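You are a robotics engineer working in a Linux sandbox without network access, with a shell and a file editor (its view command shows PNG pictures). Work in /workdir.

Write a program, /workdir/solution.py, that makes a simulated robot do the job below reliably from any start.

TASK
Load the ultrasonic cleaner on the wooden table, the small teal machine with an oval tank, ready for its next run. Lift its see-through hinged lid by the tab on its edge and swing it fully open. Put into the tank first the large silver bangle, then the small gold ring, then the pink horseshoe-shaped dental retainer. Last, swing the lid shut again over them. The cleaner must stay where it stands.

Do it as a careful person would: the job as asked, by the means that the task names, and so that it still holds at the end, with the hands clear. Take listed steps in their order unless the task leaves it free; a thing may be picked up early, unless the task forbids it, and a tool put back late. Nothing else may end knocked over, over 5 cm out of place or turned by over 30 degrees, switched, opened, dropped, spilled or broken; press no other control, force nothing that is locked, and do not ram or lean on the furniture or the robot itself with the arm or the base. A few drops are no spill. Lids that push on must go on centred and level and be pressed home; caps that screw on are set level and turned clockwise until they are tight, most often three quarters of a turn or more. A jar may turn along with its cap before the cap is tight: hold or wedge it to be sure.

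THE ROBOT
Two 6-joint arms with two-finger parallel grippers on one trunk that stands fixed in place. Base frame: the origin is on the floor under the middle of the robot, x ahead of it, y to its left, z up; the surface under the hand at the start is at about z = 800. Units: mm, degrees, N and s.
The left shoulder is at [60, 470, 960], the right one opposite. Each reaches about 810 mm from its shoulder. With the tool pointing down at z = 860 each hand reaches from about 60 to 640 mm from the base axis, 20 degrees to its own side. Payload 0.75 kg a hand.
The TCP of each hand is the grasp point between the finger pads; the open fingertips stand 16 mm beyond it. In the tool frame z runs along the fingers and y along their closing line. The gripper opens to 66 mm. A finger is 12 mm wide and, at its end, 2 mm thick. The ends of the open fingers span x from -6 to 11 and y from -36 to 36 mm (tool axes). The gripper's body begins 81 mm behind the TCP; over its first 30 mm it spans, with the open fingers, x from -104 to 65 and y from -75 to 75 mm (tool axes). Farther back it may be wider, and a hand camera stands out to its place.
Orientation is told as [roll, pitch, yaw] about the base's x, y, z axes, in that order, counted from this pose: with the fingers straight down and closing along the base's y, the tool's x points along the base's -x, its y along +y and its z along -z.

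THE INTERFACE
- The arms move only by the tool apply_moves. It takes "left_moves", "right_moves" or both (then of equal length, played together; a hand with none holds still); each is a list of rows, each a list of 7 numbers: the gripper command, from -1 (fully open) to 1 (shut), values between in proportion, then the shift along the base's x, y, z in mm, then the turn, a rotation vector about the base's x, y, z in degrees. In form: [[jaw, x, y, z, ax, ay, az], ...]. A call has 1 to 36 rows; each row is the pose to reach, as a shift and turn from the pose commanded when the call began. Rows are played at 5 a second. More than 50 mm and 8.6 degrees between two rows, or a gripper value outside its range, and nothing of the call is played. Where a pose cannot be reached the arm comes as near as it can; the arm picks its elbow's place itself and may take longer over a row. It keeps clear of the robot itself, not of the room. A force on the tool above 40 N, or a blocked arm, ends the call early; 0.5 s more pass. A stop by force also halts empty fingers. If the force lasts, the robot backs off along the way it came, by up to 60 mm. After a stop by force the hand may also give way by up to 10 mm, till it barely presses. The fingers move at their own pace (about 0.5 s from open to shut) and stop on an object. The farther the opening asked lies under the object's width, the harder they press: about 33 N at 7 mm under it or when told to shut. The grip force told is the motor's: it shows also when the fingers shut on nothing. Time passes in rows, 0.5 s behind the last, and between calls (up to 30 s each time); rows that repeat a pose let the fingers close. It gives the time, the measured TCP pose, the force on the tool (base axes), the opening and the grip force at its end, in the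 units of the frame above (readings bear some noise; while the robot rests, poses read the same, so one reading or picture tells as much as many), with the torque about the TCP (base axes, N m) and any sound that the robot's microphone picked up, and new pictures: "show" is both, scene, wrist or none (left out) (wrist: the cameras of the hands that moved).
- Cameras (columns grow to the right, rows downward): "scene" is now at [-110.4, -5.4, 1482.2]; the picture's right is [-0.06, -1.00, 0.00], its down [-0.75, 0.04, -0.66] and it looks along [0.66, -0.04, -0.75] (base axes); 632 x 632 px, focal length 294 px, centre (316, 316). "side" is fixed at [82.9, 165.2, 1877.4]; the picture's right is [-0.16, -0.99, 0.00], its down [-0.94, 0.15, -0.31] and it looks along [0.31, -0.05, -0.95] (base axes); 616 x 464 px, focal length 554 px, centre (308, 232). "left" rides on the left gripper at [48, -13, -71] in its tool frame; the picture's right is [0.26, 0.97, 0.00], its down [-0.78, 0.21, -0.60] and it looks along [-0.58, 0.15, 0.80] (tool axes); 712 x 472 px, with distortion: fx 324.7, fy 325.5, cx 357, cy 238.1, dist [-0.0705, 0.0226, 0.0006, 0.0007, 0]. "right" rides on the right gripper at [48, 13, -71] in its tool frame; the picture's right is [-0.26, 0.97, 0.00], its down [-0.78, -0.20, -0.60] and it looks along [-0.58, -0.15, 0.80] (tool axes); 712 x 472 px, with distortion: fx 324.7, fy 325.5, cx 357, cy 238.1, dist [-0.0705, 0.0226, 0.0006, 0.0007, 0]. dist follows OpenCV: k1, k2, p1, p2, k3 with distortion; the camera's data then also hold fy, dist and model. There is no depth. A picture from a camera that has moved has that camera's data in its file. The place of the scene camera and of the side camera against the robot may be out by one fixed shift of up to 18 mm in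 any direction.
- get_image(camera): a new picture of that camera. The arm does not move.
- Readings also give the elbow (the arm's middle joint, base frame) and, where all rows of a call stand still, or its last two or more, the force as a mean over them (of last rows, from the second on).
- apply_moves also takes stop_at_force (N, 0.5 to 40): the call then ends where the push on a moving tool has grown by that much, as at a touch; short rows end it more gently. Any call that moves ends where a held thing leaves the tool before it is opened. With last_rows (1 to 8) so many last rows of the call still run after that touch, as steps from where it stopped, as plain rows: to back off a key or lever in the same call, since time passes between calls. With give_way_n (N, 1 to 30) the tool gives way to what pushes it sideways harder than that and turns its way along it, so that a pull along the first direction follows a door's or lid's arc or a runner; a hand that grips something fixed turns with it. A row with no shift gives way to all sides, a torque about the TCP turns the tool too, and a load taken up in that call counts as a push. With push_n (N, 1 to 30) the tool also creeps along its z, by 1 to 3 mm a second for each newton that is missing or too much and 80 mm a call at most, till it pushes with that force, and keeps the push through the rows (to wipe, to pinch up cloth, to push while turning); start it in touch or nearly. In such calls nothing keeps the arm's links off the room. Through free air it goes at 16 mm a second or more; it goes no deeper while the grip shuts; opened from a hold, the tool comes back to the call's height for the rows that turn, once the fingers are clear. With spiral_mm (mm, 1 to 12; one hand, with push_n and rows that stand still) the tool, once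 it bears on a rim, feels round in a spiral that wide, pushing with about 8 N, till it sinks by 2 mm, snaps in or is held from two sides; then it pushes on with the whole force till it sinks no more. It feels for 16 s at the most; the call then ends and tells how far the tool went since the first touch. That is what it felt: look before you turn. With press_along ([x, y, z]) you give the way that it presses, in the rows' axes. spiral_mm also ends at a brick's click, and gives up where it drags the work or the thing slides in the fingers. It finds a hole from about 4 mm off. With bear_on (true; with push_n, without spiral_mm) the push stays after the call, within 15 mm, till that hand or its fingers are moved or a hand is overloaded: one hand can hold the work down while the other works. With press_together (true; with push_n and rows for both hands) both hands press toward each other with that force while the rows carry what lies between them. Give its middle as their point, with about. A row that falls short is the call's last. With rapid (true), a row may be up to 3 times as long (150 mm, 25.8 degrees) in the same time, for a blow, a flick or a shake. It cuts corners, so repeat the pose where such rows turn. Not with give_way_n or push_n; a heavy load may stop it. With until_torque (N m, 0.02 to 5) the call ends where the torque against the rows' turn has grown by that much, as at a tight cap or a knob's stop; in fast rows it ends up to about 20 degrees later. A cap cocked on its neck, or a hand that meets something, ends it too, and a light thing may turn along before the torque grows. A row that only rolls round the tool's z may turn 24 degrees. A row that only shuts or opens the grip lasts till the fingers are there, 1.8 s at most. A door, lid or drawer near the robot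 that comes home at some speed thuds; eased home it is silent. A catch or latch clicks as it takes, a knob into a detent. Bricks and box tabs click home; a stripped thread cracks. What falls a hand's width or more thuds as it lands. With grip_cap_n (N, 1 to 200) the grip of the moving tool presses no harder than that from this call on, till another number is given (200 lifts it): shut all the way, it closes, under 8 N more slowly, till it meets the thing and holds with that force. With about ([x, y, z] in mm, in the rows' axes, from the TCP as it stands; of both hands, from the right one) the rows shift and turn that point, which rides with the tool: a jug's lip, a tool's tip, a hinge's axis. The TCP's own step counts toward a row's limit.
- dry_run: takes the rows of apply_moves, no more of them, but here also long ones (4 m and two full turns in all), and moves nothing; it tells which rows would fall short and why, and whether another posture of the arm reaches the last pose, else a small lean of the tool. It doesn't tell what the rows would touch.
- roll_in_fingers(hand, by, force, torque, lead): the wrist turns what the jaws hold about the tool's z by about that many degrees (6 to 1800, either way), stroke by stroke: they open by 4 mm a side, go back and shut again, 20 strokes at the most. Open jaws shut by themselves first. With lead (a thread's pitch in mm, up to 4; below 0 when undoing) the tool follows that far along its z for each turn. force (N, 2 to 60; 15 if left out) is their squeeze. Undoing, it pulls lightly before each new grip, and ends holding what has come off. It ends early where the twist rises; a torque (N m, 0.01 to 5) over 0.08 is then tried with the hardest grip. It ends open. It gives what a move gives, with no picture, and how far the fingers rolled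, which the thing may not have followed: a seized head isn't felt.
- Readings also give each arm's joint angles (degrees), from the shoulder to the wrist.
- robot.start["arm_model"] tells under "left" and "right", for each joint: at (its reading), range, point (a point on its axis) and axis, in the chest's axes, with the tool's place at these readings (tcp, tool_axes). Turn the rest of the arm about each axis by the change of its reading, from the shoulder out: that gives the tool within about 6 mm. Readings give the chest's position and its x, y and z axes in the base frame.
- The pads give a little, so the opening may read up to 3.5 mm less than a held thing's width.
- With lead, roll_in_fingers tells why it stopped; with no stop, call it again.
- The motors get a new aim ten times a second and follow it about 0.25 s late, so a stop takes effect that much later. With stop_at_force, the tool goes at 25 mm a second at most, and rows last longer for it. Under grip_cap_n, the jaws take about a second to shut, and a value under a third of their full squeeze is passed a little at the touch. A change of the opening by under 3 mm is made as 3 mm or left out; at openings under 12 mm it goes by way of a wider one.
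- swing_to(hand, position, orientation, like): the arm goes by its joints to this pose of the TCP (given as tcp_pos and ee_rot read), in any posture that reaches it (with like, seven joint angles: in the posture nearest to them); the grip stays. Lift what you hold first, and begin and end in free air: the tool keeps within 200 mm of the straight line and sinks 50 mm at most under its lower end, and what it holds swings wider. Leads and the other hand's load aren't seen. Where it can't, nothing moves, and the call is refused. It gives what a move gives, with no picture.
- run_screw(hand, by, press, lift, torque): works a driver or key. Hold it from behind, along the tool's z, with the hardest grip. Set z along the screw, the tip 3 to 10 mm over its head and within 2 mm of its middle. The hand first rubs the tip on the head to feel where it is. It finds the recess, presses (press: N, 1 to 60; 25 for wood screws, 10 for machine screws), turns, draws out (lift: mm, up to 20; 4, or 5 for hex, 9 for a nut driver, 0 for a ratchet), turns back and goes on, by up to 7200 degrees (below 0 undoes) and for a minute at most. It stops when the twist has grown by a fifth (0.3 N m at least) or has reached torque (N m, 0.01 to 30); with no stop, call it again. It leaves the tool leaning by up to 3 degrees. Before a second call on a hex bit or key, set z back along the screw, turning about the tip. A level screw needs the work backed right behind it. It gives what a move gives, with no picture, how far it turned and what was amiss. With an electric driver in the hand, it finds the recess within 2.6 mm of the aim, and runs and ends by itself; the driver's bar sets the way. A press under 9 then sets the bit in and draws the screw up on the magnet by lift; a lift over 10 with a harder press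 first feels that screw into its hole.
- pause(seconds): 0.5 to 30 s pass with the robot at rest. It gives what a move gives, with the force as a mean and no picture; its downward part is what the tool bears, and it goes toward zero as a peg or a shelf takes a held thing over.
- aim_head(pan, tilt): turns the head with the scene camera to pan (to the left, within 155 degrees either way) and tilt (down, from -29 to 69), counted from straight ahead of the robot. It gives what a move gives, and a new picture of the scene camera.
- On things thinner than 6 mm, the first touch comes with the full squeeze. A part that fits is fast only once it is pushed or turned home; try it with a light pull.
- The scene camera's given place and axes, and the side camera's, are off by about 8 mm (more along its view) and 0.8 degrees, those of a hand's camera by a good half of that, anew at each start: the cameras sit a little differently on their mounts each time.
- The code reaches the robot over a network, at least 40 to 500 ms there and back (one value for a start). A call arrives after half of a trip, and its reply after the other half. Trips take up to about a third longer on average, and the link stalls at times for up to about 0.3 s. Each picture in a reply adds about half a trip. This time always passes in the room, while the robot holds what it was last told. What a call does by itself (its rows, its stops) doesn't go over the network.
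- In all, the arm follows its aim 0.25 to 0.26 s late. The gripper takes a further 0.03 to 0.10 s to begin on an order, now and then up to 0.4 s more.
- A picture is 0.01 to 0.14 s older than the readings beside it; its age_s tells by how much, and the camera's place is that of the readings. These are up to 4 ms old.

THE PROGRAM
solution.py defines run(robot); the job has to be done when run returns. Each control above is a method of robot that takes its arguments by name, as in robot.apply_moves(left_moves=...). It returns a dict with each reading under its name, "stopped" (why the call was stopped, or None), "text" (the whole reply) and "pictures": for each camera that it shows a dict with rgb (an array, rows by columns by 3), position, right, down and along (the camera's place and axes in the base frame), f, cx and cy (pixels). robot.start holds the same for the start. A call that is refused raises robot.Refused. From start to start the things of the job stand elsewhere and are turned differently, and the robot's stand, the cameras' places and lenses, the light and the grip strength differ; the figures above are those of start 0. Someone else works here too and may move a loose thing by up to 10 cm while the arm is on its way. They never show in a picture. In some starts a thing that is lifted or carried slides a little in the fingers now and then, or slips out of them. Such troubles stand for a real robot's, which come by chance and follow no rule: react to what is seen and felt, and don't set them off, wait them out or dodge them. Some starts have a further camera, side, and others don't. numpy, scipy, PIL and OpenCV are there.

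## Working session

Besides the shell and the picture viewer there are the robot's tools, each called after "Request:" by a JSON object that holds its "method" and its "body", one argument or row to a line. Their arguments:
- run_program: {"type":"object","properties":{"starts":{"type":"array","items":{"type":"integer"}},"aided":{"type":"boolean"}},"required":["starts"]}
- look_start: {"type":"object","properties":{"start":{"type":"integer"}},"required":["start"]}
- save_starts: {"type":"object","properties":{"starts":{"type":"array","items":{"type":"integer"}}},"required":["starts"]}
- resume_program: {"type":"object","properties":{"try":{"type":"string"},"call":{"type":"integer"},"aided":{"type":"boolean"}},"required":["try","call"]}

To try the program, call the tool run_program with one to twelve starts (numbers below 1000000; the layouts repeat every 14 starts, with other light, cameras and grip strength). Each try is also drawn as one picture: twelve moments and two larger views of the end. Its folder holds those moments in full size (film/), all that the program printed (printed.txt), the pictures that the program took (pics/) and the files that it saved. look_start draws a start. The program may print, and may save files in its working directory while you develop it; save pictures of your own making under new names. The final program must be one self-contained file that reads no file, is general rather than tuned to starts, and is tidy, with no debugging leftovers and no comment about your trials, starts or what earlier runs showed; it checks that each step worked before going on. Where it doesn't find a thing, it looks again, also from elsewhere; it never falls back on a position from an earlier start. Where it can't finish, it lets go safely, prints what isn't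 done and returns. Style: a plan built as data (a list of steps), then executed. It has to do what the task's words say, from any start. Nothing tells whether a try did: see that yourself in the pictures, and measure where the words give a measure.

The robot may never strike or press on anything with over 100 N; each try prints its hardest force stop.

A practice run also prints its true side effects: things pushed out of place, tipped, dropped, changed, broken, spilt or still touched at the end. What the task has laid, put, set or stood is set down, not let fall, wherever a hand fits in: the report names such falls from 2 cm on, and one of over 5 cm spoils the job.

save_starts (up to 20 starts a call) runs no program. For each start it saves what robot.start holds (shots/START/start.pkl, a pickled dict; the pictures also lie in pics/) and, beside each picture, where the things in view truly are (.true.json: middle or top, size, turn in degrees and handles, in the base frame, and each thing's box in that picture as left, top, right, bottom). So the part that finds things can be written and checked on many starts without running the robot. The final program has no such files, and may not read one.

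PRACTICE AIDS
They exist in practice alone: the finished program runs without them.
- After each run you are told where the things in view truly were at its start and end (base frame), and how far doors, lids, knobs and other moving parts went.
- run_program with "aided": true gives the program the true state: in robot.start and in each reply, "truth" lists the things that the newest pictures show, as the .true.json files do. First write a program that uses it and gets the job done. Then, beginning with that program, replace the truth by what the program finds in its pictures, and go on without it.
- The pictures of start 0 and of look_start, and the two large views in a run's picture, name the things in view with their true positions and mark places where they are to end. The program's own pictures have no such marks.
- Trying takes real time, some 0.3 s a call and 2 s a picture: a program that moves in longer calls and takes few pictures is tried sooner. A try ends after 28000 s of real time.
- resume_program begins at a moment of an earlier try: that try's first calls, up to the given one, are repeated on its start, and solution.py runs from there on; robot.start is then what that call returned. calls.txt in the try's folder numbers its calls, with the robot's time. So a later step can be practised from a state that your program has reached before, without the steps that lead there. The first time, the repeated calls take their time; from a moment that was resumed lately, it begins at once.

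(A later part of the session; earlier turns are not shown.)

```bash
cd /workdir; cat src/e_plan.py src/f_hand.py
```

```text
# ---------------------------------------------------------------- choosing poses

TAB_PINCH = np.array([0.0, -53.5, 114.5])
PAD_POINT = np.array([2.5, 0.0, 11.5])
TAB_STYLES = [(-50, 70), (-75, 75), (-1, 1), (-8, 8)]
SET_STYLES = [(-200, 200), (-45, 45), (-30, 30), (-65, 65), (-38, 38), (0, 10)]
TOO_DEAR = 250


def plan_distance(points, others):
    """For each point, how far the nearest of the others is when seen from above."""
    if not len(others):
        return np.full(points.shape[:-1], 1e3)
    return cKDTree(others[:, :2]).query(points[..., :2])[0]


def tips(opening):
    return np.concatenate([finger_corners(side, opening, [FINGER[0], (9.0, -5, 9, 1, 5)]) for side in (1, -1)])


def way_cost(scene, arm, poses, points, lid=None, floor=TABLE - 50):
    """Cost of rows of tool poses, each row one way: by the joints' room and by the clearance."""
    q = arm.inverse(poses)
    cost = strain(arm.room(q).min(1)) + 3 * short(40, np.abs(np.diff(q, axis=1)).max((1, 2)))
    near = cost < 300
    cost[~near] += 2000
    if near.any():
        cost[near] += squeeze(scene.clearance(arm, q[near], points, lid, floor).min(1))
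    return cost


def tab_poses(scene, angles, first, last, flip, roll):
    """Tool poses that carry the pinched tab through the lid's angles while the tool's pitch changes evenly."""
    first, last, flip, roll = [np.asarray(a)[..., None] for a in (first, last, flip, roll)]
    pitch = first + (last - first) * angles / LID_OPEN
    R = about(0, pitch) @ about(1, roll) @ about(2, np.where(flip > 0, 90, -90)) @ TOOL_DOWN
    off_lid = np.clip((35 - first) / 22, 0, 3) * np.where(flip > 0, 1, -1)
    T = holding(R, apply(lid_pose(angles), TAB_PINCH), PAD_POINT) @ pose(p=np.multiply.outer(off_lid, [1, 0, 0]))
    return scene.cleaner @ T


def tab_cost(scene, arm, style):
    angles = np.linspace(0, LID_OPEN, 6)
    first, last, _, roll = style
    poses = tab_poses(scene, angles, *style)
    poses = np.concatenate([backed(poses[:, :1], 45), poses, backed(poses[:, -1:], 45)], 1)
    points = np.concatenate([BODY_POINTS, finger_points(JAW_OPEN, -20)])
    pivot = np.abs(last - first + LID_OPEN)
    return (way_cost(scene, arm, poses, points, np.r_[0, angles, LID_OPEN]) + 3 * np.abs(roll)
            + 0.3 * pivot + 0.3 * short(25, np.abs(first)) + 0.7 * short(first, -15) + 0.3 * short(45, last))


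def pick_cost(scene, arm, thing, grasps, clutter):
    """Cost of tool poses that take a thing from where it lies."""
    opening = thing.grip_width + PICK_PLAY
    poses = np.stack([backed(grasps, 70), grasps, raised(grasps, 45)], 1)
    cost = way_cost(scene, arm, poses, np.concatenate([BODY_POINTS, finger_points(opening)]))
    cost += 1.5 * short(apply(grasps, BODY_POINTS)[..., 2].min(1), TABLE + 55)
    cost += 4 * short(plan_distance(apply(grasps, tips(opening)), clutter).min(1), 14)
    return cost + 0.4 * np.degrees(np.arccos(np.clip(-grasps[:, 2, 2], -1, 1)))


def set_poses(scene, arm, thing, held, bearing, pitch, roll, x, y, height):
    """Tool poses in the cleaner's frame that set a held thing down in the tank, on whatever lies there."""
    outward = heading(-apply(inv(scene.cleaner), arm.shoulder))
    R = about(2, outward + bearing) @ about(1, -pitch) @ about(0, roll) @ TOOL_DOWN
    middle = apply(held, thing.wire.mean(0))
    T = pose(R, np.stack([x, y + TANK_MIDDLE[1], 0 * x], -1) - (R @ middle[..., None])[..., 0])
    low = np.concatenate([apply(T @ held, thing.underside), apply(T, tips(thing.grip_width + RELEASE_PLAY))], -2)
    distance = plan_distance(low, scene.contents()) - thing.wall / 2
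    support = TANK_FLOOR + 9 * np.clip((5 - distance) / 2, 0, 1)
    return raised(T, (support - low[..., 2]).max(-1) + height), distance.min(-1)


def set_cost(scene, arm, thing, held, style):
    T, distance = set_poses(scene, arm, thing, held, *style)
    poses = scene.cleaner @ backed(T[:, None], np.array([0, 30, 60, 100.0]))
    points = np.concatenate([BODY_POINTS, finger_points(thing.grip_width + RELEASE_PLAY)])
    cost = way_cost(scene, arm, poses, points)
    load = apply(backed(T[:, None], np.array([0, 30, 60.0])) @ held.reshape(-1, 1, 4, 4), thing.underside)
    cost += squeeze(cleaner_gap(load, scene.lid).min((1, 2)) - thing.wall / 2)
    cost += 3 * (load[:, 0, :, 2].mean(1) - TANK_FLOOR) + 2 * short(distance, 12)
    if thing is not THINGS[-1]:
        ends = np.array([[-44.0, TANK_MIDDLE[1], 0], [44.0, TANK_MIDDLE[1], 0]])
        free = np.minimum(norm((load[:, 0, :, None] - ends)[..., :2], axis=-1).min(1), plan_distance(ends, scene.contents()))
        cost += 0.8 * short(free.max(1), 46)
    return cost + 0.2 * np.hypot(style[1], style[2])


# ---------------------------------------------------------------- moving and looking

PARKED = np.array([0.0, -20, 90, 0, 105, 0])


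class Worker:
    def __init__(self, robot):
        self.robot = robot
        self.arms = [Arm(robot, side) for side in ("left", "right")]
        self.scene = Scene(self.arms)
        self.random = np.random.default_rng(0)

    def outline(self, arm):
        points = [BODY_POINTS, finger_points(arm.opening)]
        return np.concatenate(points + ([] if arm.load is None else [arm.load]))

    def travel(self, arm, goal):
        """Go to joint angles through free air, by way of a third posture where the direct way is not clear."""
        start, points = arm.joints, self.outline(arm)
        t = np.linspace(0, 1, 15)[:, None]

        def clearance(q):
            return self.scene.clearance(arm, q, points, floor=TABLE + 35)

        def way(via):
            return np.concatenate([start + (via - start) * t, via + (goal - via) * t[1:]])

        ends = clearance(np.array([start, goal]))
        needed = np.minimum(30, np.minimum(ends[0] - 2 + 1.5 * np.arange(29), ends[1] - 2 + 1.5 * np.arange(29)[::-1]))
        spread = self.random.normal(size=(400, 6)) * np.linspace(0, 1, 400)[:, None] * [15, 25, 25, 20, 25, 20]
        vias = np.clip((start + goal) / 2 + spread, JOINT_LOW, JOINT_HIGH)
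        via = next((via for via in vias if (clearance(way(via)) >= needed).all()), None)
        if via is None:
            raise Trouble("no clear way for the %s arm" % arm.side)
        path = [a + (b - a) * easing(int(np.abs(b - a) @ [11, 10, 8, 4, 4, 2] / 55) + 1)
                for a, b in ((start, via), (via, goal))]
        ending = goal - (goal - path[1][-2] if len(path[1]) > 1 else 0) * np.array([[0.35], [0.0]])
        if not arm.follow(np.concatenate([path[0], path[1][:-1], ending])):
            raise Trouble("the %s arm was stopped on its way" % arm.side)

    def park(self, arm):
        if np.abs(arm.joints - PARKED).max() > 8:
            self.travel(arm, PARKED)

    def use(self, arm):
        """Make room for one arm by parking the other."""
        self.park(self.arms[1 - self.arms.index(arm)])

    def picture(self, arm):
        arm.play([arm.command], show="wrist")
        view = View(arm.reply["pictures"][arm.side])
        if arm.mount is None:
            told = inv(arm.reading) @ view.pose
            arm.mount, share = fit_mount([view], arm.width, told)
            print('mount', arm.side, share, arm.mount[:3, 3] - told[:3, 3], turn_vector(arm.mount[:3, :3] @ told[:3, :3].T))
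        view.pose = arm.pose @ arm.mount
        hide_fingers(view, arm.mount, arm.width)
        note(self, arm)
        return view

    def go_look(self, arm, target, distance, unlike=()):
        """Take the hand's camera to where it looks down on a place, from another side than it has before."""
        sight = np.array([-0.3, -0.08 * arm.sign, 0.95])
        outward, points = heading(target - arm.shoulder), self.outline(arm)

        def joints(x):
            R = tool_axes(outward + x[0], x[1], x[2])
            return arm.inverse(holding(R, target, [48, 13 * arm.sign, -71] + distance * sight)), R @ sight

        def cost(x):
            q, ray = joints(x)
            slant = np.degrees(np.arccos(-ray[:, 2]))
            total = strain(arm.room(q)) + squeeze(self.scene.clearance(arm, q, points, floor=TABLE + 35) - 15)
            total += 0.5 * np.abs(slant - 25) + 2 * short(50, slant) + 0.1 * np.abs(q[:, 3:] - [0, 70, 0]).sum(1)
            return total + sum(0.8 * short(norm(q - other, axis=1), 80) for other in unlike)

        x, _ = cheapest(cost, [(-70, 70), (-20, 55), (-150, 150)], self.random, 200, 3)
        goal = joints(x)[0]
        if arm.room(goal) < -1:
            raise Trouble("the %s hand cannot look there" % arm.side)
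        self.travel(arm, goal)

    def sight_cleaner(self, arm):
        """Look at the cleaner from where the hand is, and correct the scene by it."""
        view, scene = self.picture(arm), self.scene
        guess = inv(view.pose) @ scene.cleaner
        seen = Sighting(view, guess, scene.lid, (6, 2, 4), (12, 8, 6, 4, 3, 3))
        if seen.share < 0.55:
            guess = aim_at_cleaner(view, guess, scene.lid)
            again = Sighting(view, guess, scene.lid, (20, 6, 4), (24, 24, 16, 12, 8, 6, 4, 3, 3))
            seen = max(seen, again, key=lambda s: s.count)
        d = inv(inv(view.pose) @ scene.cleaner) @ seen.pose
        print('  sight', arm.side, 'share %.2f n %d lid %.1f %.2f' % (seen.share, seen.count, seen.angle, seen.lid_share), apply(d, CLEANER_MIDDLE) - CLEANER_MIDDLE, turn_vector(d[:3, :3]))
        if seen.share < 0.4:
            return None
        scene.take_sighting(arm, seen)
        return seen

    def plan_tab(self):
        """The arm and the tool's lean with which the tab is carried most easily."""
        options = [(*cheapest(lambda style: tab_cost(self.scene, arm, style), TAB_STYLES, self.random, 400), arm)
                   for arm in self.arms]
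        style, cost, arm = min(options, key=lambda option: option[1])
        print('tab plan', arm.side, style, round(cost))
        if cost > TOO_DEAR:
            raise Trouble("the lid's tab is out of reach")
        return arm, style

    def plan_pick(self, thing, clutter):
        """The arm and the grasp, in the thing's frame, that suit both taking it and setting it down."""
        scene, place = self.scene, self.scene.lying[thing]
        options = []
        for arm in self.arms:
            def cost(x):
                grasps = thing.grasp(*x[:3])
                style = x[3:] + np.outer([0, 1, 0, 0, 0, 0], x[2])
                total = pick_cost(scene, arm, thing, place @ grasps, clutter)
                near = total < 400
                total[~near] += 4000
                if near.any():
                    total[near] += set_cost(scene, arm, thing, inv(grasps[near]), style[:, near])
                return total

            ranges = [thing.grip_range, (-1, 1), (-45, 45), SET_STYLES[0], (-20, 20), *SET_STYLES[2:]]
            if norm((place[:3, 3] - arm.shoulder)[:2]) < 760:
                options.append((*cheapest(cost, ranges, self.random), arm))
        x, cost, arm = min(options, key=lambda option: option[1], default=(None, np.inf, None))
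        print('pick plan', thing.name, arm.side, x, round(cost))
        if cost > 2 * TOO_DEAR:
            raise Trouble("the %s is out of reach" % thing.name)
        return arm, thing.grasp(*x[:3]), x[3:] + [0, x[2], 0, 0, 0, 0]

    def go(self, arm, target, step=10, within=1.5):
        if arm.reach(target, step, within) > 2.5 * within:
            raise Trouble("the %s hand did not get to its place" % arm.side)

    def tab_angle(self, arm):
        """The lid's angle at which its tab would be where the pads are."""
        pad, tab = apply(inv(self.scene.cleaner) @ arm.pose, PAD_POINT) - HINGE, TAB_PINCH - HINGE
        return np.degrees(np.arctan2(pad[2], -pad[1]) - np.arctan2(tab[2], -tab[1]))

    def swing_lid(self, goal):
        scene = self.scene
        arm, style = self.plan_tab()

        def at_tab(back=0):
            return backed(tab_poses(scene, np.array([scene.lid]), *style)[0], back)

        self.use(arm)
        arm.grip(JAW_OPEN)
        self.travel(arm, arm.inverse(at_tab(45)))
        self.sight_cleaner(arm)
        self.go(arm, at_tab(18), within=3.5)
        self.sight_cleaner(arm)
        self.go(arm, at_tab(), step=6, within=1.2)
        print('  at tab', arm.miss(at_tab()))
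        width = arm.grip(0, rows=7, grip_cap_n=28)
        print('  tab', width, arm.miss(at_tab()))
        if abs(width - TAB_WIDTH) > 4:
            raise Trouble("the fingers did not close on the lid's tab")
        unloaded, start = arm.lag.copy(), scene.lid
        way = np.sign(goal - start)
        count = int(abs(goal - start) / 10) + 1
        for end in [*np.linspace(start, goal, count + 1)[1:], goal + way]:
            before = self.tab_angle(arm)
            arm.lag_doubt[:, 0, 0] += 0.1 ** 2
            moved = arm.follow(arm.inverse(tab_poses(scene, np.linspace(scene.lid, end, 5)[1:], *style)))
            scene.lid += self.tab_angle(arm) - before
            self.picture(arm)
            print('  swing %.1f %.1f' % (end, scene.lid), arm.width, inv(lid_pose(scene.lid))[:3,:3] @ inv(scene.cleaner)[:3,:3] @ arm.miss(at_tab()), arm.reply[arm.side + '_wrist_force'], true_lid(arm))
            if not moved or abs(arm.width - TAB_WIDTH) > 4:
                break
        arm.lag = unloaded
        arm.grip(0, rows=2)
        scene.loosen(2, lid=3)
        arm.grip(JAW_OPEN, rows=4)
        self.picture(arm); print('  opened', true_lid(arm), arm.miss(at_tab()))
        arm.follow(arm.line(backed(arm.pose, 45), 8))
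        self.sight_cleaner(arm); print('  backed', true_lid(arm))
        self.go_look(arm, apply(scene.cleaner, CLEANER_MIDDLE + 0.3 * goal * UP), 280)
        self.sight_cleaner(arm)

    def touch_down(self, arm, grasp):
        """Lower the fingertips until the table stops them."""
        self.go(arm, raised(grasp, 4), step=6)
        for depth in np.arange(-1.0, 10, 2.5):
            arm.follow(arm.line(raised(grasp, -depth), 6), learn=False)
            print('   touch', depth, arm.miss(raised(grasp, -depth)), arm.reply[arm.side + '_wrist_force'])
            if arm.miss(raised(grasp, -depth))[2] < -2:
                return

    def pick(self, thing):
        scene = self.scene
        self.find(thing)
        clutter = np.concatenate([np.zeros((0, 3))] + [apply(T, o.wire) for o, T in scene.lying.items() if o is not thing])
        arm, grasp, style = self.plan_pick(thing, clutter)
        self.use(arm)
        arm.grip(thing.grip_width + PICK_PLAY)
        self.travel(arm, arm.inverse(backed(scene.lying[thing] @ grasp, 70)))
        self.look_at(arm, thing)
        self.go(arm, backed(scene.lying[thing] @ grasp, 25), within=3.5)
        self.look_at(arm, thing)
        self.touch_down(arm, scene.lying[thing] @ grasp)
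        width = arm.grip(0, rows=7, grip_cap_n=18)
        del scene.lying[thing]
        arm.follow(arm.line(raised(arm.pose, 45), 8))
        print('  grip', width, arm.width, arm.reply['stopped'])
        self.picture(arm)
        arm.load = apply(inv(grasp), thing.underside)
        return arm, inv(grasp), style

    def load(self, thing):
        scene = self.scene
        arm, held, style = self.pick(thing)
        T = set_poses(scene, arm, thing, held, *style)[0]
        self.travel(arm, arm.inverse(backed(scene.cleaner @ T, 100)))
        self.sight_cleaner(arm)
        self.go(arm, backed(scene.cleaner @ T, 60), within=3.5)
        self.sight_cleaner(arm)
        ok = arm.reach(raised(scene.cleaner @ T, 1), 7, 2, 2)
        print('  set', ok, arm.miss(scene.cleaner @ T), arm.width, apply(scene.cleaner @ T @ held, thing.wire.mean(0)))
        self.picture(arm)
        arm.grip(thing.grip_width + RELEASE_PLAY)
        arm.load = None
        scene.loaded[thing] = T @ held
        arm.follow(arm.line(backed(scene.cleaner @ T, 100), 8))
        self.sight_cleaner(arm)
```

```bash
cd /workdir; for f in dbg e5 load sub showlog t_det t_det2 t_tank t_scene t_search t_plan; do echo "#### $f"; cat dev/$f.py; done
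```

```text
#### dbg


import pickle
np.set_printoptions(precision=1,suppress=True,linewidth=200)
LOG=[]
def truth_pose(things):
    t={x['name']:x for x in things};l=t['ultrasonic cleaner lid']
    a=np.array(l['axis'],float);c=t['ultrasonic cleaner']
    return pose(about(2,c['yaw']),[*c['centre'][:2],800])
def overlay(view,T,angle,name):
    im=np.ascontiguousarray(cv2.resize(view.rgb.clip(0,255).astype(np.uint8)[...,::-1],None,fx=2,fy=2,interpolation=cv2.INTER_CUBIC))
    e=cleaner_edges(view,T,angle,3)
    if e is not None:
        place,part,edge,normal,w,shift=e
        for p,n,s,ww in zip(edge,normal,shift,w):
            cv2.circle(im,tuple(np.round((p-n*s)*2+.5).astype(int).tolist()),1,(0,255,0) if ww>.15 and abs(s)<1.2 else (0,0,255),-1)
    cv2.imwrite(name,im)
def dump(): pickle.dump(LOG,open('log.pkl','wb'))
def truth_thing(things,thing):
    t={x['name']:x for x in things}.get(thing.name)
    if t is None: return None
    T=pose(about(2,t['yaw']),[*t['centre'][:2],TABLE])
    return T@pose(p=[0,-15,0]) if thing is RETAINER else T
def note(w,arm):
    r=arm.reply
    LOG.append(dict(pictures={arm.side:r['pictures'][arm.side]},truth=r.get('truth'),hand=arm.side,mount=arm.mount,tool=arm.pose,C=w.scene.cleaner,lid=w.scene.lid,width=arm.width,time=r['time_s'],tag=TAG[0],loaded={t.name:T for t,T in w.scene.loaded.items()},lying={t.name:T for t,T in w.scene.lying.items()},held=arm.load,motors=arm.motors))
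TAG=['']
def dump(): pickle.dump(LOG,open('log.pkl','wb'));pickle.dump(LAG,open('lag.pkl','wb'))
def true_lid(arm):
    t={x['name']:x for x in arm.reply.get('truth') or []};c=t.get('ultrasonic cleaner',{})
    return t.get('ultrasonic cleaner lid',{}).get('now'),c.get('centre'),c.get('yaw'),c.get('tilt')
#### e5
def look_at(self,arm,thing):
    TAG[0]='hover '+thing.name
    self.picture(arm);T=truth_thing(arm.reply['truth'],thing)
    if T is not None:
        if norm((T-self.scene.lying[thing])[:2,3])>3: print('  MOVED',(T-self.scene.lying[thing])[:3,3])
        self.scene.lying[thing]=T
    TAG[0]=''
Worker.look_at=look_at
Worker.find=lambda self,thing:None
def run(robot):
    w=Worker(robot);sc=w.scene
    C0=truth_pose(robot.start['truth']);sc.set_cleaner(C0)
    for g in THINGS: sc.lying[g]=truth_thing(robot.start['truth'],g)
    try:
        for a in w.arms: a.anchor();w.park(a)
        for a in w.arms:
            w.use(a)
            w.go_look(a,apply(sc.cleaner,CLEANER_MIDDLE),260);w.sight_cleaner(a)
            w.go_look(a,apply(sc.cleaner,CLEANER_MIDDLE),240,[a.joints]);w.sight_cleaner(a)
            TAG[0]='survey'
            for p,o in(([560,-210*a.sign,800],66),([390,-210*a.sign,800],12)):
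                a.grip(o);w.go_look(a,np.array(p),320);w.picture(a)
            TAG[0]=''
        w.swing_lid(100)
        for g in THINGS: w.load(g)
        w.swing_lid(0)
        for a in w.arms: w.park(a)
    except Trouble as e: print('TROUBLE',e,[a.reply['stopped'] for a in w.arms])
    finally: dump()
#### load
import glob,json,time,sys
for f in sorted(glob.glob('src/*.py'))+['dev/dbg.py']:exec(open(f).read())
def big(view,k=2,gamma=1):
    return np.ascontiguousarray(cv2.resize((255*(view.rgb.clip(0,255)/255)**gamma).astype(np.uint8)[...,::-1],None,fx=k,fy=k,interpolation=cv2.INTER_CUBIC))
def dots(im,px,k=2,c=(0,255,0),r=1):
    for p in px: cv2.circle(im,tuple(np.round(np.clip(p,-1e4,1e4)*k+(k-1)/2).astype(int).tolist()),r,c,-1)
#### sub
def sub(f,*pairs):
    s=open(f).read()
    for a,b in zip(pairs[::2],pairs[1::2]):
        assert a in s,(f,a)
        s=s.replace(a,b)
    open(f,'w').write(s)
def between(f,a,b,new):
    s=open(f).read();i=s.index(a);j=s.index(b,i) if b else len(s)
    open(f,'w').write(s[:i]+new+s[j:])
#### showlog
exec(open('dev/load.py').read())
# showlog out.png run:idx ...
ims=[]
for a in sys.argv[2:]:
    r,i=a.split(':');d=pickle.load(open(f'runs/{r}/log.pkl','rb'))[int(i)]
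    v=View(d['pictures'][d['hand']]);im=big(v,1);cv2.putText(im,a+' '+d['tag'],(5,18),0,.6,(0,0,255),2);ims.append(im)
while len(ims)%2: ims.append(0*ims[0])
cv2.imwrite(sys.argv[1],np.vstack([np.hstack(ims[k:k+2]) for k in range(0,len(ims),2)]))
#### t_det
exec(open('dev/load.py').read())
rng=np.random.default_rng(0)
def mkview(d):
    v=View(d['pictures'][d['hand']]);v.pose=d['tool']@d['mount'];hide_fingers(v,d['mount'],d['width'])
    lab=np.zeros(v.light.shape,np.uint8);paint_cleaner(v,inv(v.pose)@d['C'],d['lid'],lab)
    v.hidden=np.maximum(v.hidden,cv2.dilate((lab>0).astype(np.float32),np.ones((5,5),np.uint8)))
    return v
if __name__=='__main__':
  for r in sys.argv[1:]:
    L=pickle.load(open(f'runs/{r}/log.pkl','rb'))
    for i,d in enumerate(L):
        if not d['tag']: continue
        v=mkview(d);out=''
        for g in THINGS:
            if g.name not in d['lying']: continue
            if d['tag']=='survey': f=pose(p=[500,0,TABLE+g.height/2]);reach=340
            else: f=pose(p=[*d['tool'][:2,3],TABLE+g.height/2]);reach=130
            t0=time.time();tv=TopView(v,f,reach);T,s=tv.find(g,rng)
            Tt=truth_thing(d['truth'] or [],g)
            if Tt is None: Tt=d['lying'][g.name]
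            p=np.round(apply(inv(f)@Tt,g.wire)[:,:2]+reach).astype(int).clip(0,2*reach);vis=tv.valid[p[:,1],p[:,0]].mean()
            e=(T-Tt)[:2,3];ok=norm(e)<25
            out+=' | %s vis %.1f %s %.2f %s'%(g.name[-6:],vis,'HIT' if ok else '---',s,(str(e)+(' %.0f'%wrap(heading(T[:3,0])-heading(Tt[:3,0])) if g is RETAINER else '')) if ok else T[:2,3].round())
        print(r,i,d['tag'][:10],out,'%.2fs'%(time.time()-t0))
#### t_det2
__name__='x'
exec(open('dev/t_det.py').read())
R={g.name:[] for g in THINGS}
for r in sys.argv[1:]:
    L=pickle.load(open(f'runs/{r}/log.pkl','rb'))
    for i,d in enumerate(L):
        if not d['tag']: continue
        v=mkview(d)
        for g in THINGS:
            if g.name not in d['lying']: continue
            if d['tag']=='survey': f=pose(p=[500,0,TABLE+g.height/2]);reach=340
            else: f=pose(p=[*d['tool'][:2,3],TABLE+g.height/2]);reach=130
            tv=TopView(v,f,reach,lambda p:norm(p-v.pose[:3,3],axis=-1)<560);T,s=tv.find(g,rng)
            Tt=d['lying'][g.name]
            p=np.round(apply(inv(f)@Tt,g.wire)[:,:2]+reach).astype(int);ins=((p>=0)&(p<=2*reach)).all(1);p=p.clip(0,2*reach);vis=(tv.valid[p[:,1],p[:,0]]&ins).mean()
            R[g.name].append((norm((T-Tt)[:2,3])<25,round(s,2),round(vis,1),f'{r[1:3]}_{r[9:]}:{i}'))
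for n,x in R.items():
    print(n);print(' hits',[a[1:] for a in sorted(x,key=lambda a:a[1]) if a[0]][:14]);print(' false',[a[1:] for a in sorted(x,key=lambda a:-a[1]) if not a[0]][:8]);print(' missed',[a[1:] for a in x if not a[0] and a[2]>.5])
#### t_tank
exec(open('dev/load.py').read())
rng=np.random.default_rng(0);ims=[]
def in_tank(C,eye):
    e=apply(inv(C),eye)
    def f(p):
        p=apply(inv(C),p);t=(TANK_RIM-p[...,2:])/(e[2]-p[...,2:])
        return (oval_gap(p,TANK_INNER)<2)&(oval_gap(p+(e-p)*t,TANK_INNER)<-2)
    return f
for r in sys.argv[1:]:
    L=pickle.load(open(f'runs/{r}/log.pkl','rb'));n=0
    for i,d in enumerate(L):
        if len(d['loaded'])==n: continue
        n=len(d['loaded'])
        v=View(d['pictures'][d['hand']]);v.pose=d['tool']@d['mount'];hide_fingers(v,d['mount'],d['width'])
        C=d['C'];out=''
        s=np.arange(-100,100,.5);f=C@pose(p=[0,15,TANK_FLOOR+3]);P=apply(f,np.stack([*np.meshgrid(s,s[60:-60]),np.zeros((280,400))],-1))
        im=np.ascontiguousarray(v.sample(v.rgb,v.project(P)).clip(0,255).astype(np.uint8)[...,::-1])
        for g in THINGS:
            tv=TopView(v,C@pose(p=[0,15,TANK_FLOOR+g.height/2]),95,in_tank(C,v.pose[:3,3]));T,sc=tv.find(g,rng)
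            out+=' | %s %.2f'%(g.name[-6:],sc)
            if g.name in d['loaded']: out+=' %s'%((inv(C)@T-d['loaded'][g.name])[:2,3])
            if sc>.4: dots(im,apply(inv(f)@T,g.wire)[:,:2]*2+[200,140],1,(0,255,0))
        cv2.putText(im,f'{r}:{i} n={n}',(2,12),0,.45,(0,0,255),1);ims.append(im)
        print(r,i,out)
while len(ims)%4: ims.append(0*ims[0])
cv2.imwrite('v/a.png',np.vstack([np.hstack(ims[k:k+4]) for k in range(0,len(ims),4)]))
#### t_scene
exec(open('dev/load.py').read())
rng=np.random.default_rng(0)
def places(view):
    top=TopView(view,pose(p=[500,0,TABLE+70]),450)
    blue=cv2.resize(top.colours[...,1].astype(np.float32),None,fx=.2,fy=.2,interpolation=cv2.INTER_AREA)
    P=top.points[2::5,2::5]
    wood=np.median(blue[70:110,60:130]);blue=np.clip(blue-wood-.1,0,.3)
    r=5*np.hypot(*np.mgrid[-32:33,-32:33]);a,b=r<95,(r>125)&(r<160)
    m=cv2.filter2D(blue,-1,a/a.sum()-b/b.sum());m[(np.abs(P[:180,:180,0]-500)>260)|(np.abs(P[:180,:180,1])>320)]=-1
    out=[]
    for k in range(2):
        _,s,_,pk=cv2.minMaxLoc(m);out.append((P[pk[1],pk[0]],s));cv2.circle(m,pk,30,-1,-1)
    return out
for n in range(34):
    s=pickle.load(open(f'shots/{n}/start.pkl','rb'));v=View(s['pictures']['scene'])
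    tr=json.load(open(glob.glob(f'shots/{n}/**/*scene.true.json',recursive=True)[0]))
    tr=tr if isinstance(tr,list) else tr['things']
    C=truth_pose(tr);o=places(v)
    out='%d cl %s %.2f next %.2f'%(n,(o[0][0]-C[:3,3])[:2],o[0][1],o[1][1])
    lab=np.zeros(v.light.shape,np.uint8);paint_cleaner(v,inv(v.pose)@C,0,lab);v.hidden=cv2.dilate((lab>0).astype(np.float32),np.ones((5,5),np.uint8))
    tv=TopView(v,pose(p=[500,0,TABLE+3]),350,lambda p:np.abs(p[...,0]-500)<240)
    for g in ():
        T,sc=tv.find(g,rng);Tt=truth_thing(tr,g)
        out+=' | %s %.2f %s'%(g.name[-6:],sc,'hidden' if Tt is None else 'HIT' if norm((T-Tt)[:2,3])<35 else '---')
    print(out)
#### t_search
exec(open('dev/load.py').read())
rng=np.random.default_rng(0)
for r in sys.argv[1:]:
    L=pickle.load(open(f'runs/{r}/log.pkl','rb'))
    for i in (0,1,4,5):
        d=L[i];v=View(d['pictures'][d['hand']]);v.pose=d['tool']@d['mount'];hide_fingers(v,d['mount'],d['width'])
        C=L[-1]['C'] if len(L)<9 else L[8]['C']
        t0=time.time();s=search_cleaner(v,np.r_[C[:2,3]+rng.uniform(-70,70,2),TABLE],0);T=v.pose@s.pose
        print(r,i,'%.2f'%s.share,s.count,T[:3,3]-C[:3,3],'%.1f'%wrap(heading(T[:3,0])-heading(C[:3,0])),'%.1fs'%(time.time()-t0))
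#### t_plan
exec(open('dev/load.py').read())
class R: pass
for s in map(int,sys.argv[1:]):
    r=R();r.start=pickle.load(open(f'shots/{s}/start.pkl','rb'));th=json.load(open(f'shots/{s}/pics/000_side.true.json'))['things']
    w=Worker(r);sc=w.scene;sc.set_cleaner(truth_pose(th))
    t=time.time();print('==',s,end=' ');w.plan_tab();sc.lid=100
    for g in THINGS: sc.lying[g]=truth_thing(th,g)
    for g in THINGS:
        clutter=np.concatenate([np.zeros((0,3))]+[apply(T,o.wire) for o,T in sc.lying.items() if o is not g])
        arm,grasp,style=w.plan_pick(g,clutter);del sc.lying[g]
        T,d=set_poses(sc,arm,g,inv(grasp),*style);sc.loaded[g]=T@inv(grasp)
        q=arm.inverse(sc.cleaner@backed(T,np.array([0,30,60,100.])))
        print('    room %.0f gap %.0f loadgap %.0f drop %.1f dist %.0f'%(arm.room(q).min(),sc.clearance(arm,q,np.concatenate([BODY_POINTS,finger_points(g.grip_width+RELEASE_PLAY)])).min(),cleaner_gap(apply(sc.loaded[g],g.underside),100).min(),apply(sc.loaded[g],g.underside)[:,2].mean()-60,d),q[0])
    print('   time',round(time.time()-t,1))
```

```bash
cd /workdir; ls runs; ls runs/010_start6; sed -n 1,200p runs/010_start6/printed.txt | cut -c1-220 | grep -v reach
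```

```text
002_start12
003_start12
004_start12
006_start12
007_start12
008_start0
008_start12
008_start6
009_start0
009_start12
009_start6
010_start1
010_start2
010_start3
010_start6
011_start6
012_start1
012_start6
calls.txt
film
film.png
lag.pkl
log.pkl
pics
printed.txt
solution.py
mount left 0.985164334988707 [ 2.6 -5.   3.8] [-0.1 -0.3  0.1]
  sight left share 0.91 n 282 lid 0.2 0.92 [ 1.2  4.7 -3.3] [ 2.5 -1.1 -2.9]
  sight left share 0.82 n 308 lid -0.0 0.74 [ 0.  -0.2  0.3] [ 0.2 -0.3  0.1]
mount right 0.9891147424678991 [-0.8 -1.5 -1.7] [0.  0.  0.4]
  sight right share 0.83 n 307 lid 0.7 0.85 [-4.8  1.  -3.1] [-0.1  1.   3.4]
  sight right share 0.82 n 289 lid -0.2 0.70 [ 1.3 -2.3  0.6] [-0.5  0.3 -0.3]
tab plan left [-28.1 -75.    0.3  -0.1] 26
  sight left share 0.86 n 372 lid -0.5 0.84 [0.1 0.5 1.1] [-0.  -0.2 -0.3]
  sight left share 0.86 n 315 lid -1.7 0.76 [-0.4  0.5  1.5] [ 0.2 -0.2  0. ]
  at tab [0.7 0.4 0.9]
  tab 31.5 [ 0.4 -0.7  3.5]
   STOP stopped in row 3 (left hand): the force on the tool passed its limit at 40 N (the readings are from after the stop); the commanded pose is now the measured one time_s: 103.2
left_tcp_pos: [493.7, 4.8, 923.1]
left_ee_rot: [-2.0, 27.2, 84.5]
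left_wrist_force: [-23.9, 21.1, -6.9]
left_ft_torque: [-0.4, -0.01, -0.03]
left_grip_width: 31.5
left_gripper_force: 25.
  swing 9.1 2.5 31.5 [ 1.1 -0.8  3.3] [-12.4, 8.8, -6.3] (2.9, [496.0, 51.0, 856.0], -2.0, 1)
  opened (3.1, [497.0, 51.0, 856.0], -2.0, 1) [ 1.1 -0.9  2.6]
  sight left share 0.50 n 208 lid 13.6 0.49 [-0.2 -2.9  7. ] [ 4.2  0.4 -0.6]
  backed (21.9, [497.0, 52.0, 858.0], -2.0, 1)
  sight left share 0.20 n 59 lid 12.4 0.15 [6.8 9.1 1.3] [ -1.3 -11.7  -2.3]
pick plan silver bangle right [138.9   0.2 -30.3 200.   -0.2   5.   28.   -2.1   5.8] 297
   touch -1.0 [-0.3  1.  -1.2] [3.0, 4.3, 5.7]
   touch 1.5 [-0.4 -1.  -1. ] [-13.5, -11.2, 3.2]
   touch 4.0 [-0.1 -0.7 -2.2] [3.1, 3.6, 6.2]
  grip 6.3 6.3 None
  sight right share 0.29 n 63 lid 9.1 0.34 [ 2.1  9.7 -5.2] [ 2.  -0.4 -1.6]
  sight right share 0.32 n 55 lid 15.9 0.32 [10.9  7.2 -6.2] [ 0.8  2.8 -3.3]
  set 1.9268173557039177 [-0.3 -0.3 -2.9] 6.3 [529.1  61.7 873.9]
  sight right share 0.24 n 60 lid 7.9 0.31 [ 4.7 10.5  0.4] [ 3.5 -2.6  1.8]
pick plan gold ring right [175.2   0.7  22.9  22.4   9.1   8.7 -43.   17.4   0.9] 268
   touch -1.0 [-1.9 -1.2 -0.5] [-3.9, -3.2, 4.0]
   touch 1.5 [-0.8 -0.8 -1.7] [15.4, 9.4, 9.2]
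   touch 4.0 [-1.  -0.7 -4.3] [-3.2, -3.9, 9.6]
  grip 22.3 22.3 None
  sight right share 0.22 n 102 lid 11.7 0.18 [ 2.3  3.8 -1.5] [0.4 1.2 2.2]
  sight right share 0.48 n 168 lid 9.3 0.16 [-4.4  8.   1.3] [-1.1  1.7 -8.5]
  set 23.24035722486834 [ -4.8  -0.4 -23.7] 22.3 [462.   92.  869.7]
  sight right share 0.64 n 228 lid 10.4 0.11 [-10.3  -7.3   0.3] [-1.6  0.2  2.5]
pick plan dental retainer left [127.5  -0.4   3.2 133.  -13.8   0.9 -30.3  10.4   2.6] 217
   touch -1.0 [ 1.  -0.5 -0.3] [-6.1, 4.1, 3.4]
   touch 1.5 [ 0.   0.3 -1.1] [0.4, -0.6, 4.6]
   touch 4.0 [-1.5 -0.3 -2.9] [5.1, -2.9, 5.0]
  grip 10.1 10.1 None
  sight left share 0.34 n 61 lid 12.8 0.37 [15.  -3.8  1.2] [-8.2 -2.9 -2.4]
  sight left share 0.45 n 73 lid 9.6 0.44 [-33.4   1.   -7.2] [1.6 8.7 9.3]
   STOP stopped in row 12 (left hand): the force on the tool passed its limit at 40 N (the readings are from after the stop); the commanded pose is now the measured one time_s: 288.0
left_tcp_pos: [448.0, 79.6, 931.6]
left_ee_rot: [-1.7, 8.8, 90.9]
left_wrist_force: [-8.6, 7.6, -3.8]
left_ft_torque: [-0.25, -0.3, 0.06]
left_grip_width: 10.1
left_gripper_force: 18.4
l
  set inf [-20.7  -7.7 -40.7] 10.1 [466.4  73.4 887.6]
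  sight left share 0.95 n 161 lid 7.2 0.94 [15.1  2.3 -2.4] [-1.   1.5  1.9]
tab plan left [-28.9 -74.   -0.5  -0.5] 29
  sight left share 0.83 n 189 lid 7.6 0.83 [-5.1 -3.4 -4.3] [ 6.4 -1.  -0.4]
  sight left share 0.80 n 209 lid 4.0 0.80 [-0.4 -4.4  3.4] [ 2.  -0.6  0.2]
  at tab [ 0.6 -0.9 -0.3]
  tab 0.4 [-0.   0.8 -0.1]
TROUBLE the fingers did not close on the lid's tab [None, None]
```

View /workdir/start0/pics/000_scene.png

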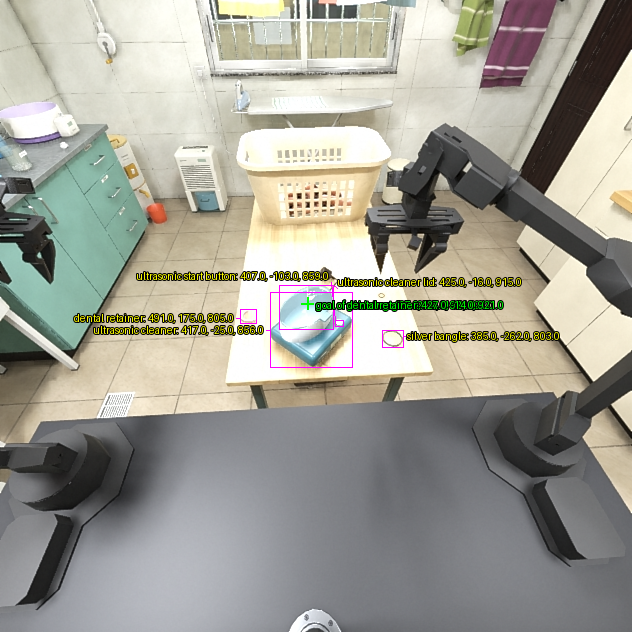

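```bash
cd /workdir; for r in 009_start0 009_start12 010_start1 010_start2 010_start3; do echo == $r; grep -E "sight|plan|opened|backed|STOP" runs/$r/printed.txt | cut -c1-110; done
```

```text
== 009_start0
  sight left share 0.55 n 165 lid 3.7 0.63 [  1.  -10.3  -4.3] [ 0.3 -1.9 -0.9]
  sight left share 0.83 n 318 lid 0.0 0.84 [1.6 3.6 7.6] [-3.  -0.1  2.3]
  sight right share 0.86 n 345 lid -0.4 0.84 [ 22.8 -10.   -1.3] [-3.9 -1.3  2.9]
  sight right share 0.88 n 323 lid 0.4 0.82 [-0.2  0.  -1.2] [0.  0.3 0.2]
tab plan right [31.4 39.8  0.2  0. ] 35
  sight right share 0.70 n 308 lid -0.4 0.55 [-2.4  0.7  2.9] [0.3 1.3 0.8]
  sight right share 0.69 n 329 lid -0.3 0.61 [-0.4 -0.2  0. ] [0.1 0.4 0.1]
  opened (100.0, [417.0, -25.0, 856.0], -42.0, 0) [ 0.3 -1.2  2.6]
  sight right share 0.66 n 166 lid 102.6 0.66 [-0.3 -3.5  0. ] [-0.3 -0.1 -0.2]
  backed (99.5, [417.0, -26.0, 856.0], -42.0, 0)
  sight right share 0.81 n 339 lid 101.4 0.79 [ 2.6  1.5 -1. ] [-1.5 -0.1 -0.4]
pick plan silver bangle right [344.5   0.8 -14.1 161.5   1.9   3.5  30.3  -1.3   1.1] 32
  sight right share 0.69 n 192 lid 99.8 1.00 [-0.9 -0.5 -2.3] [-0.7 -0.9  0.1]
  sight right share 0.65 n 164 lid 100.4 0.95 [-0.1  0.2  0.1] [-0.4 -0.8 -0. ]
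  sight right share 0.69 n 197 lid 99.7 0.97 [-0.1 -0.1 -0.8] [-0.4 -0.2 -0. ]
pick plan gold ring right [ 306.5    0.6   -3.1 -154.9   -2.7    2.6   28.6    2.7    5.1] 47
  sight right share 0.88 n 179 lid 99.8 0.00 [0.3 1.9 2.1] [-0.2 -1.1  0.4]
  sight right share 0.82 n 142 lid 99.8 0.00 [-1.  -0.8  0.1] [-0.4 -0.7  0.2]
  sight right share 0.65 n 164 lid 99.8 0.00 [-0.   0.6  0.3] [-0.4 -0.2  0.2]
pick plan dental retainer left [102.6  -0.6  -9.1 -34.8   4.7  17.3 -25.6  11.8   0.8] 49
  sight left share 0.81 n 258 lid 98.8 0.94 [-0.9  1.9 -2.6] [-1.5  1.7  0.5]
  sight left share 0.69 n 249 lid 98.3 0.95 [0.  0.4 0.2] [-0.9  0.8  0.2]
  sight left share 0.77 n 255 lid 98.8 0.87 [ 0.1  0.5 -0.5] [-0.4  0.4  0.3]
tab plan right [30.3 40.3  0.9 -0. ] 35
  sight right share 0.64 n 164 lid 102.0 0.64 [-0.1 -1.1  2.8] [-0.2  0.3  0. ]
  sight right share 0.65 n 172 lid 101.9 0.65 [ 1.  -1.5  0.8] [-0.4 -0.1  0. ]
== 009_start12
  sight left share 0.94 n 360 lid -0.4 0.93 [ 7.2 -0.6  2.7] [ 0.1 -1.3  2.6]
  sight left share 0.88 n 323 lid -0.1 0.84 [-1.7 -0.9 -0.2] [-0.5 -0.3 -0.1]
  sight right share 0.92 n 355 lid -0.2 0.93 [-2.2  0.9  0.5] [-1.4  1.4 -3.8]
  sight right share 0.90 n 354 lid -0.3 0.82 [-0.2 -0.5 -0.2] [-0.3 -0.1 -0.2]
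tab plan left [41.8 38.  -0.4  0. ] 34
  sight left share 0.79 n 373 lid -0.5 0.63 [-0.5 -2.8 -0.8] [-0.1 -0.3 -0.2]
  sight left share 0.73 n 370 lid -0.3 0.59 [-0.2  0.1  0. ] [ 0.3 -0.   0.2]
  opened (98.7, [367.0, 17.0, 855.0], -85.0, 0) [-3.4 -0.   1.4]
  sight left share 0.71 n 313 lid 98.8 0.42 [-2.   1.3  0.3] [-0.7 -0.  -1.2]
  backed (98.7, [367.0, 17.0, 855.0], -85.0, 0)
  sight left share 0.83 n 307 lid 99.7 0.88 [ 2.7  1.2 -0. ] [ 0.3 -0.4  0.1]
pick plan silver bangle right [158.   -0.5  -9.9 132.1  -0.   -0.1 -30.    4.8   2.5] 27
  sight right share 0.71 n 121 lid 99.3 0.00 [-0.3 -0.5 -1.6] [ 0.6 -0.5 -0.4]
  sight right share 0.84 n 148 lid 99.3 0.00 [-0.1 -0.6  0.8] [0.9 0.7 0.1]
  sight right share 0.75 n 131 lid 99.4 0.00 [ 1.3  0.5 -0.7] [-1.5  1.2 -0.7]
pick plan gold ring right [224.1   1.    5.1 122.9 -13.6  -8.5 -30.5   8.4   1.8] 42
  sight right share 0.90 n 163 lid 99.3 0.00 [-0.6 -0.5  0.5] [-0.2 -0.7  0.8]
  sight right share 0.77 n 89 lid 99.3 0.00 [ 0.4 -0.1 -0. ] [ 0.5  1.3 -0.1]
  sight right share 0.92 n 181 lid 99.4 0.00 [ 1.2  0.  -0.2] [-0.1  1.2 -0.2]
pick plan dental retainer left [  95.1   -0.8   12.9 -119.6  -13.7   13.8   26.5   -7.6    0.8] 48
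  sight left share 0.91 n 115 lid 99.4 0.00 [-0.6 -1.7 -0.1] [-0.3  0.5 -0.6]
  sight left share 0.92 n 93 lid 99.3 0.00 [ 0.8  0.4 -0.2] [-0.9  0.3 -0.9]
  sight left share 0.90 n 125 lid 99.2 0.00 [-0.1  0.2  0.4] [0.1 0.  0.1]
tab plan left [28.7 36.9 -1.  -0. ] 34
  sight left share 0.73 n 304 lid 99.0 0.49 [-0.   0.5 -0.1] [-0.3 -0.1  0.3]
  sight left share 0.69 n 298 lid 99.0 0.37 [-0.1  0.2 -0. ] [-0.3 -0.1  0.1]
  opened (-0.0, [363.0, 24.0, 855.0], -90.0, 0) [ 1.5  8.8 -2.9]
  sight left share 0.92 n 360 lid -0.9 0.85 [-8.1 -3.9  0.7] [ 0.1 -0.2 -5.2]
  backed (-0.0, [363.0, 24.0, 855.0], -90.0, 0)
  sight left share 0.95 n 330 lid -0.4 0.96 [1.9 2.  0.3] [ 0.7 -0.4 -0. ]
== 010_start1
  sight left share 0.91 n 386 lid -0.0 0.92 [11.6 -2.7  5.3] [-0.7 -3.7  1.2]
  sight left share 0.92 n 345 lid -0.1 0.97 [-2.2  1.3 -0.1] [0.2 0.5 0.2]
  sight right share 0.89 n 331 lid -0.5 0.98 [-5.4  5.6  0.9] [ 3.  -0.   4.3]
  sight right share 0.96 n 358 lid 0.1 0.96 [-0.8 -1.   0.7] [0.5 0.1 0.3]
tab plan right [29.8 58.2 -0.7  0.2] 45
  sight right share 0.85 n 376 lid -0.5 0.73 [-0.9 -0.1  2.1] [ 0.1 -0.1  0.1]
  sight right share 0.85 n 410 lid -0.5 0.78 [-0.1  0.3  0.3] [-0.1 -0.1 -0.1]
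== 010_start2
  sight left share 0.93 n 367 lid -0.1 0.93 [ 9.9 -1.6  1.9] [ 0.2 -1.8  0.2]
  sight left share 0.87 n 345 lid 0.8 0.86 [-2.4  1.3  0.6] [ 0.3 -0.1  0.3]
  sight right share 0.91 n 328 lid -0.2 0.96 [1.6 5.1 0.8] [0.1 0.5 0. ]
  sight right share 0.92 n 355 lid 1.3 0.91 [ 2.1  0.6 -1.7] [ 1.  -0.3  0.1]
tab plan left [61.5 44.4 -0.7  0. ] 36
  sight left share 0.79 n 381 lid 0.6 0.58 [-3.8 -0.1 -3.6] [-0.4  0.4  0.2]
  sight left share 0.68 n 360 lid -0.6 0.67 [-0.  -0.7  0.4] [ 0.5 -0.2 -0.1]
  opened (99.9, [457.0, 47.0, 855.0], -85.0, 0) [-7.  -1.  -7.9]
  sight left share 0.66 n 312 lid 96.7 0.17 [-0.2  2.3 -1.2] [-0.4  0.2 -0.4]
  backed (99.9, [457.0, 47.0, 855.0], -85.0, 0)
  sight left share 0.86 n 352 lid 100.2 0.83 [2.9 1.2 1.3] [ 0.1 -0.2  0.3]
pick plan silver bangle right [ 54.4  -1.   18.9 -27.5   2.3   5.5  30.5   6.7   7.8] 61
  sight right share 0.72 n 97 lid 98.3 0.00 [-2.6  1.7 -0.1] [-0.8  0.3 -0.3]
  sight right share 0.82 n 121 lid 98.2 0.00 [0.3 0.4 0.7] [-0.9  0.1  0.2]
  sight right share 0.82 n 179 lid 100.5 0.94 [-0.1  0.2  1. ] [-0.4 -0.3 -0. ]
pick plan gold ring right [150.7  -0.5 -19.1 158.7  -2.7   4.9  29.7  15.    7.8] 83
  sight right share 0.88 n 134 lid 98.5 0.00 [ 1.6 -2.1 -2. ] [-0.3  0.9  0.2]
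  sight right share 0.75 n 117 lid 98.5 0.00 [-0.  -0.8 -0.3] [ 1.3 -0.6 -0.4]
  sight right share 0.87 n 211 lid 98.5 0.00 [ 0.6 -0.2  0.2] [-0.6  0.7  0.3]
pick plan dental retainer left [ 74.    0.5  -8.9 200.    1.4 -12.7 -31.4   5.5   0.1] 37
  sight left share 0.83 n 190 lid 98.5 0.00 [-0.9 -1.7 -1.1] [-0.8 -0.2  0.3]
  sight left share 0.85 n 109 lid 98.4 0.00 [-0.2 -0.6  0.5] [-0.1 -0.2  0.1]
  sight left share 0.86 n 203 lid 98.4 0.00 [-0.5  0.3 -0.3] [-0.2 -0.3  0.1]
tab plan left [59.7 44.3 -0.1  0. ] 36
  sight left share 0.78 n 381 lid 100.8 0.53 [-0.9  1.5  0.2] [ 0.2  0.2 -0.2]
  sight left share 0.78 n 402 lid 100.8 0.51 [ 0.3 -0.4 -0.8] [ 0.   0.3 -0. ]
  opened (0.0, [455.0, 46.0, 855.0], -86.0, 0) [-1.2  1.2  3.2]
  sight left share 0.79 n 378 lid 0.8 0.61 [ 2.6 -1.3  2.3] [ 0.3 -0.1 -1.3]
  backed (0.0, [455.0, 46.0, 855.0], -86.0, 0)
  sight left share 0.94 n 353 lid -0.3 0.93 [ 0.5 -0.3 -1.1] [0.2 0.2 0.2]
== 010_start3
  sight left share 0.85 n 342 lid -1.2 0.79 [5.  2.6 2. ] [ 0.6 -2.3  1.3]
  sight left share 0.79 n 344 lid 0.6 0.77 [-1.2 -0.4 -0.5] [-0.   0.1  0.1]
  sight right share 0.81 n 277 lid -0.2 0.79 [ 0.2  2.1 -1.4] [-0.2  0.8 -3.3]
  sight right share 0.81 n 347 lid 1.1 0.70 [-0.4  0.6 -0.8] [-0.8  0.2 -0.2]
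tab plan left [38.  57.3  0.6  0. ] 43
  sight left share 0.71 n 321 lid -0.2 0.58 [-2.1 -1.   2.2] [0.7 0.1 0.4]
  sight left share 0.74 n 330 lid -0.2 0.68 [-0.3  0.1 -0. ] [0.4 0.  0.1]
   STOP stopped in row 4 (left hand): the force on the tool passed its limit at 40 N (the readings are from af
  opened (99.8, [502.0, 9.0, 855.0], -147.0, 0) [-4.2  7.  -3. ]
  sight left share 0.77 n 184 lid 99.4 0.77 [-0.4  2.  -0.7] [-0.7  0.1 -0. ]
  backed (99.8, [502.0, 9.0, 855.0], -147.0, 0)
  sight left share 0.92 n 357 lid 99.3 0.94 [ 2.9  1.1 -0.5] [-1.3 -0.1 -0.1]
pick plan silver bangle right [ 83.5   0.4 -11.  107.2   2.  -14.8  35.4   3.7   1.5] 57
  sight right share 0.85 n 147 lid 99.5 0.00 [1.7 0.2 0.7] [ 0.1 -0.8 -0.1]
  sight right share 0.98 n 165 lid 99.5 0.00 [-0.4 -0.4  0.5] [ 0.3 -0.8  0.3]
  sight right share 0.90 n 171 lid 99.6 0.00 [ 0. -0.  0.] [ 0.3 -0.3  0.2]
pick plan gold ring right [159.2  -0.4 -10.1 108.1   4.5 -16.2  12.7 -11.4   3.3] 80
   STOP stopped in row 8 (right hand): the held thing left the tool; the commanded pose is now the measured on
```

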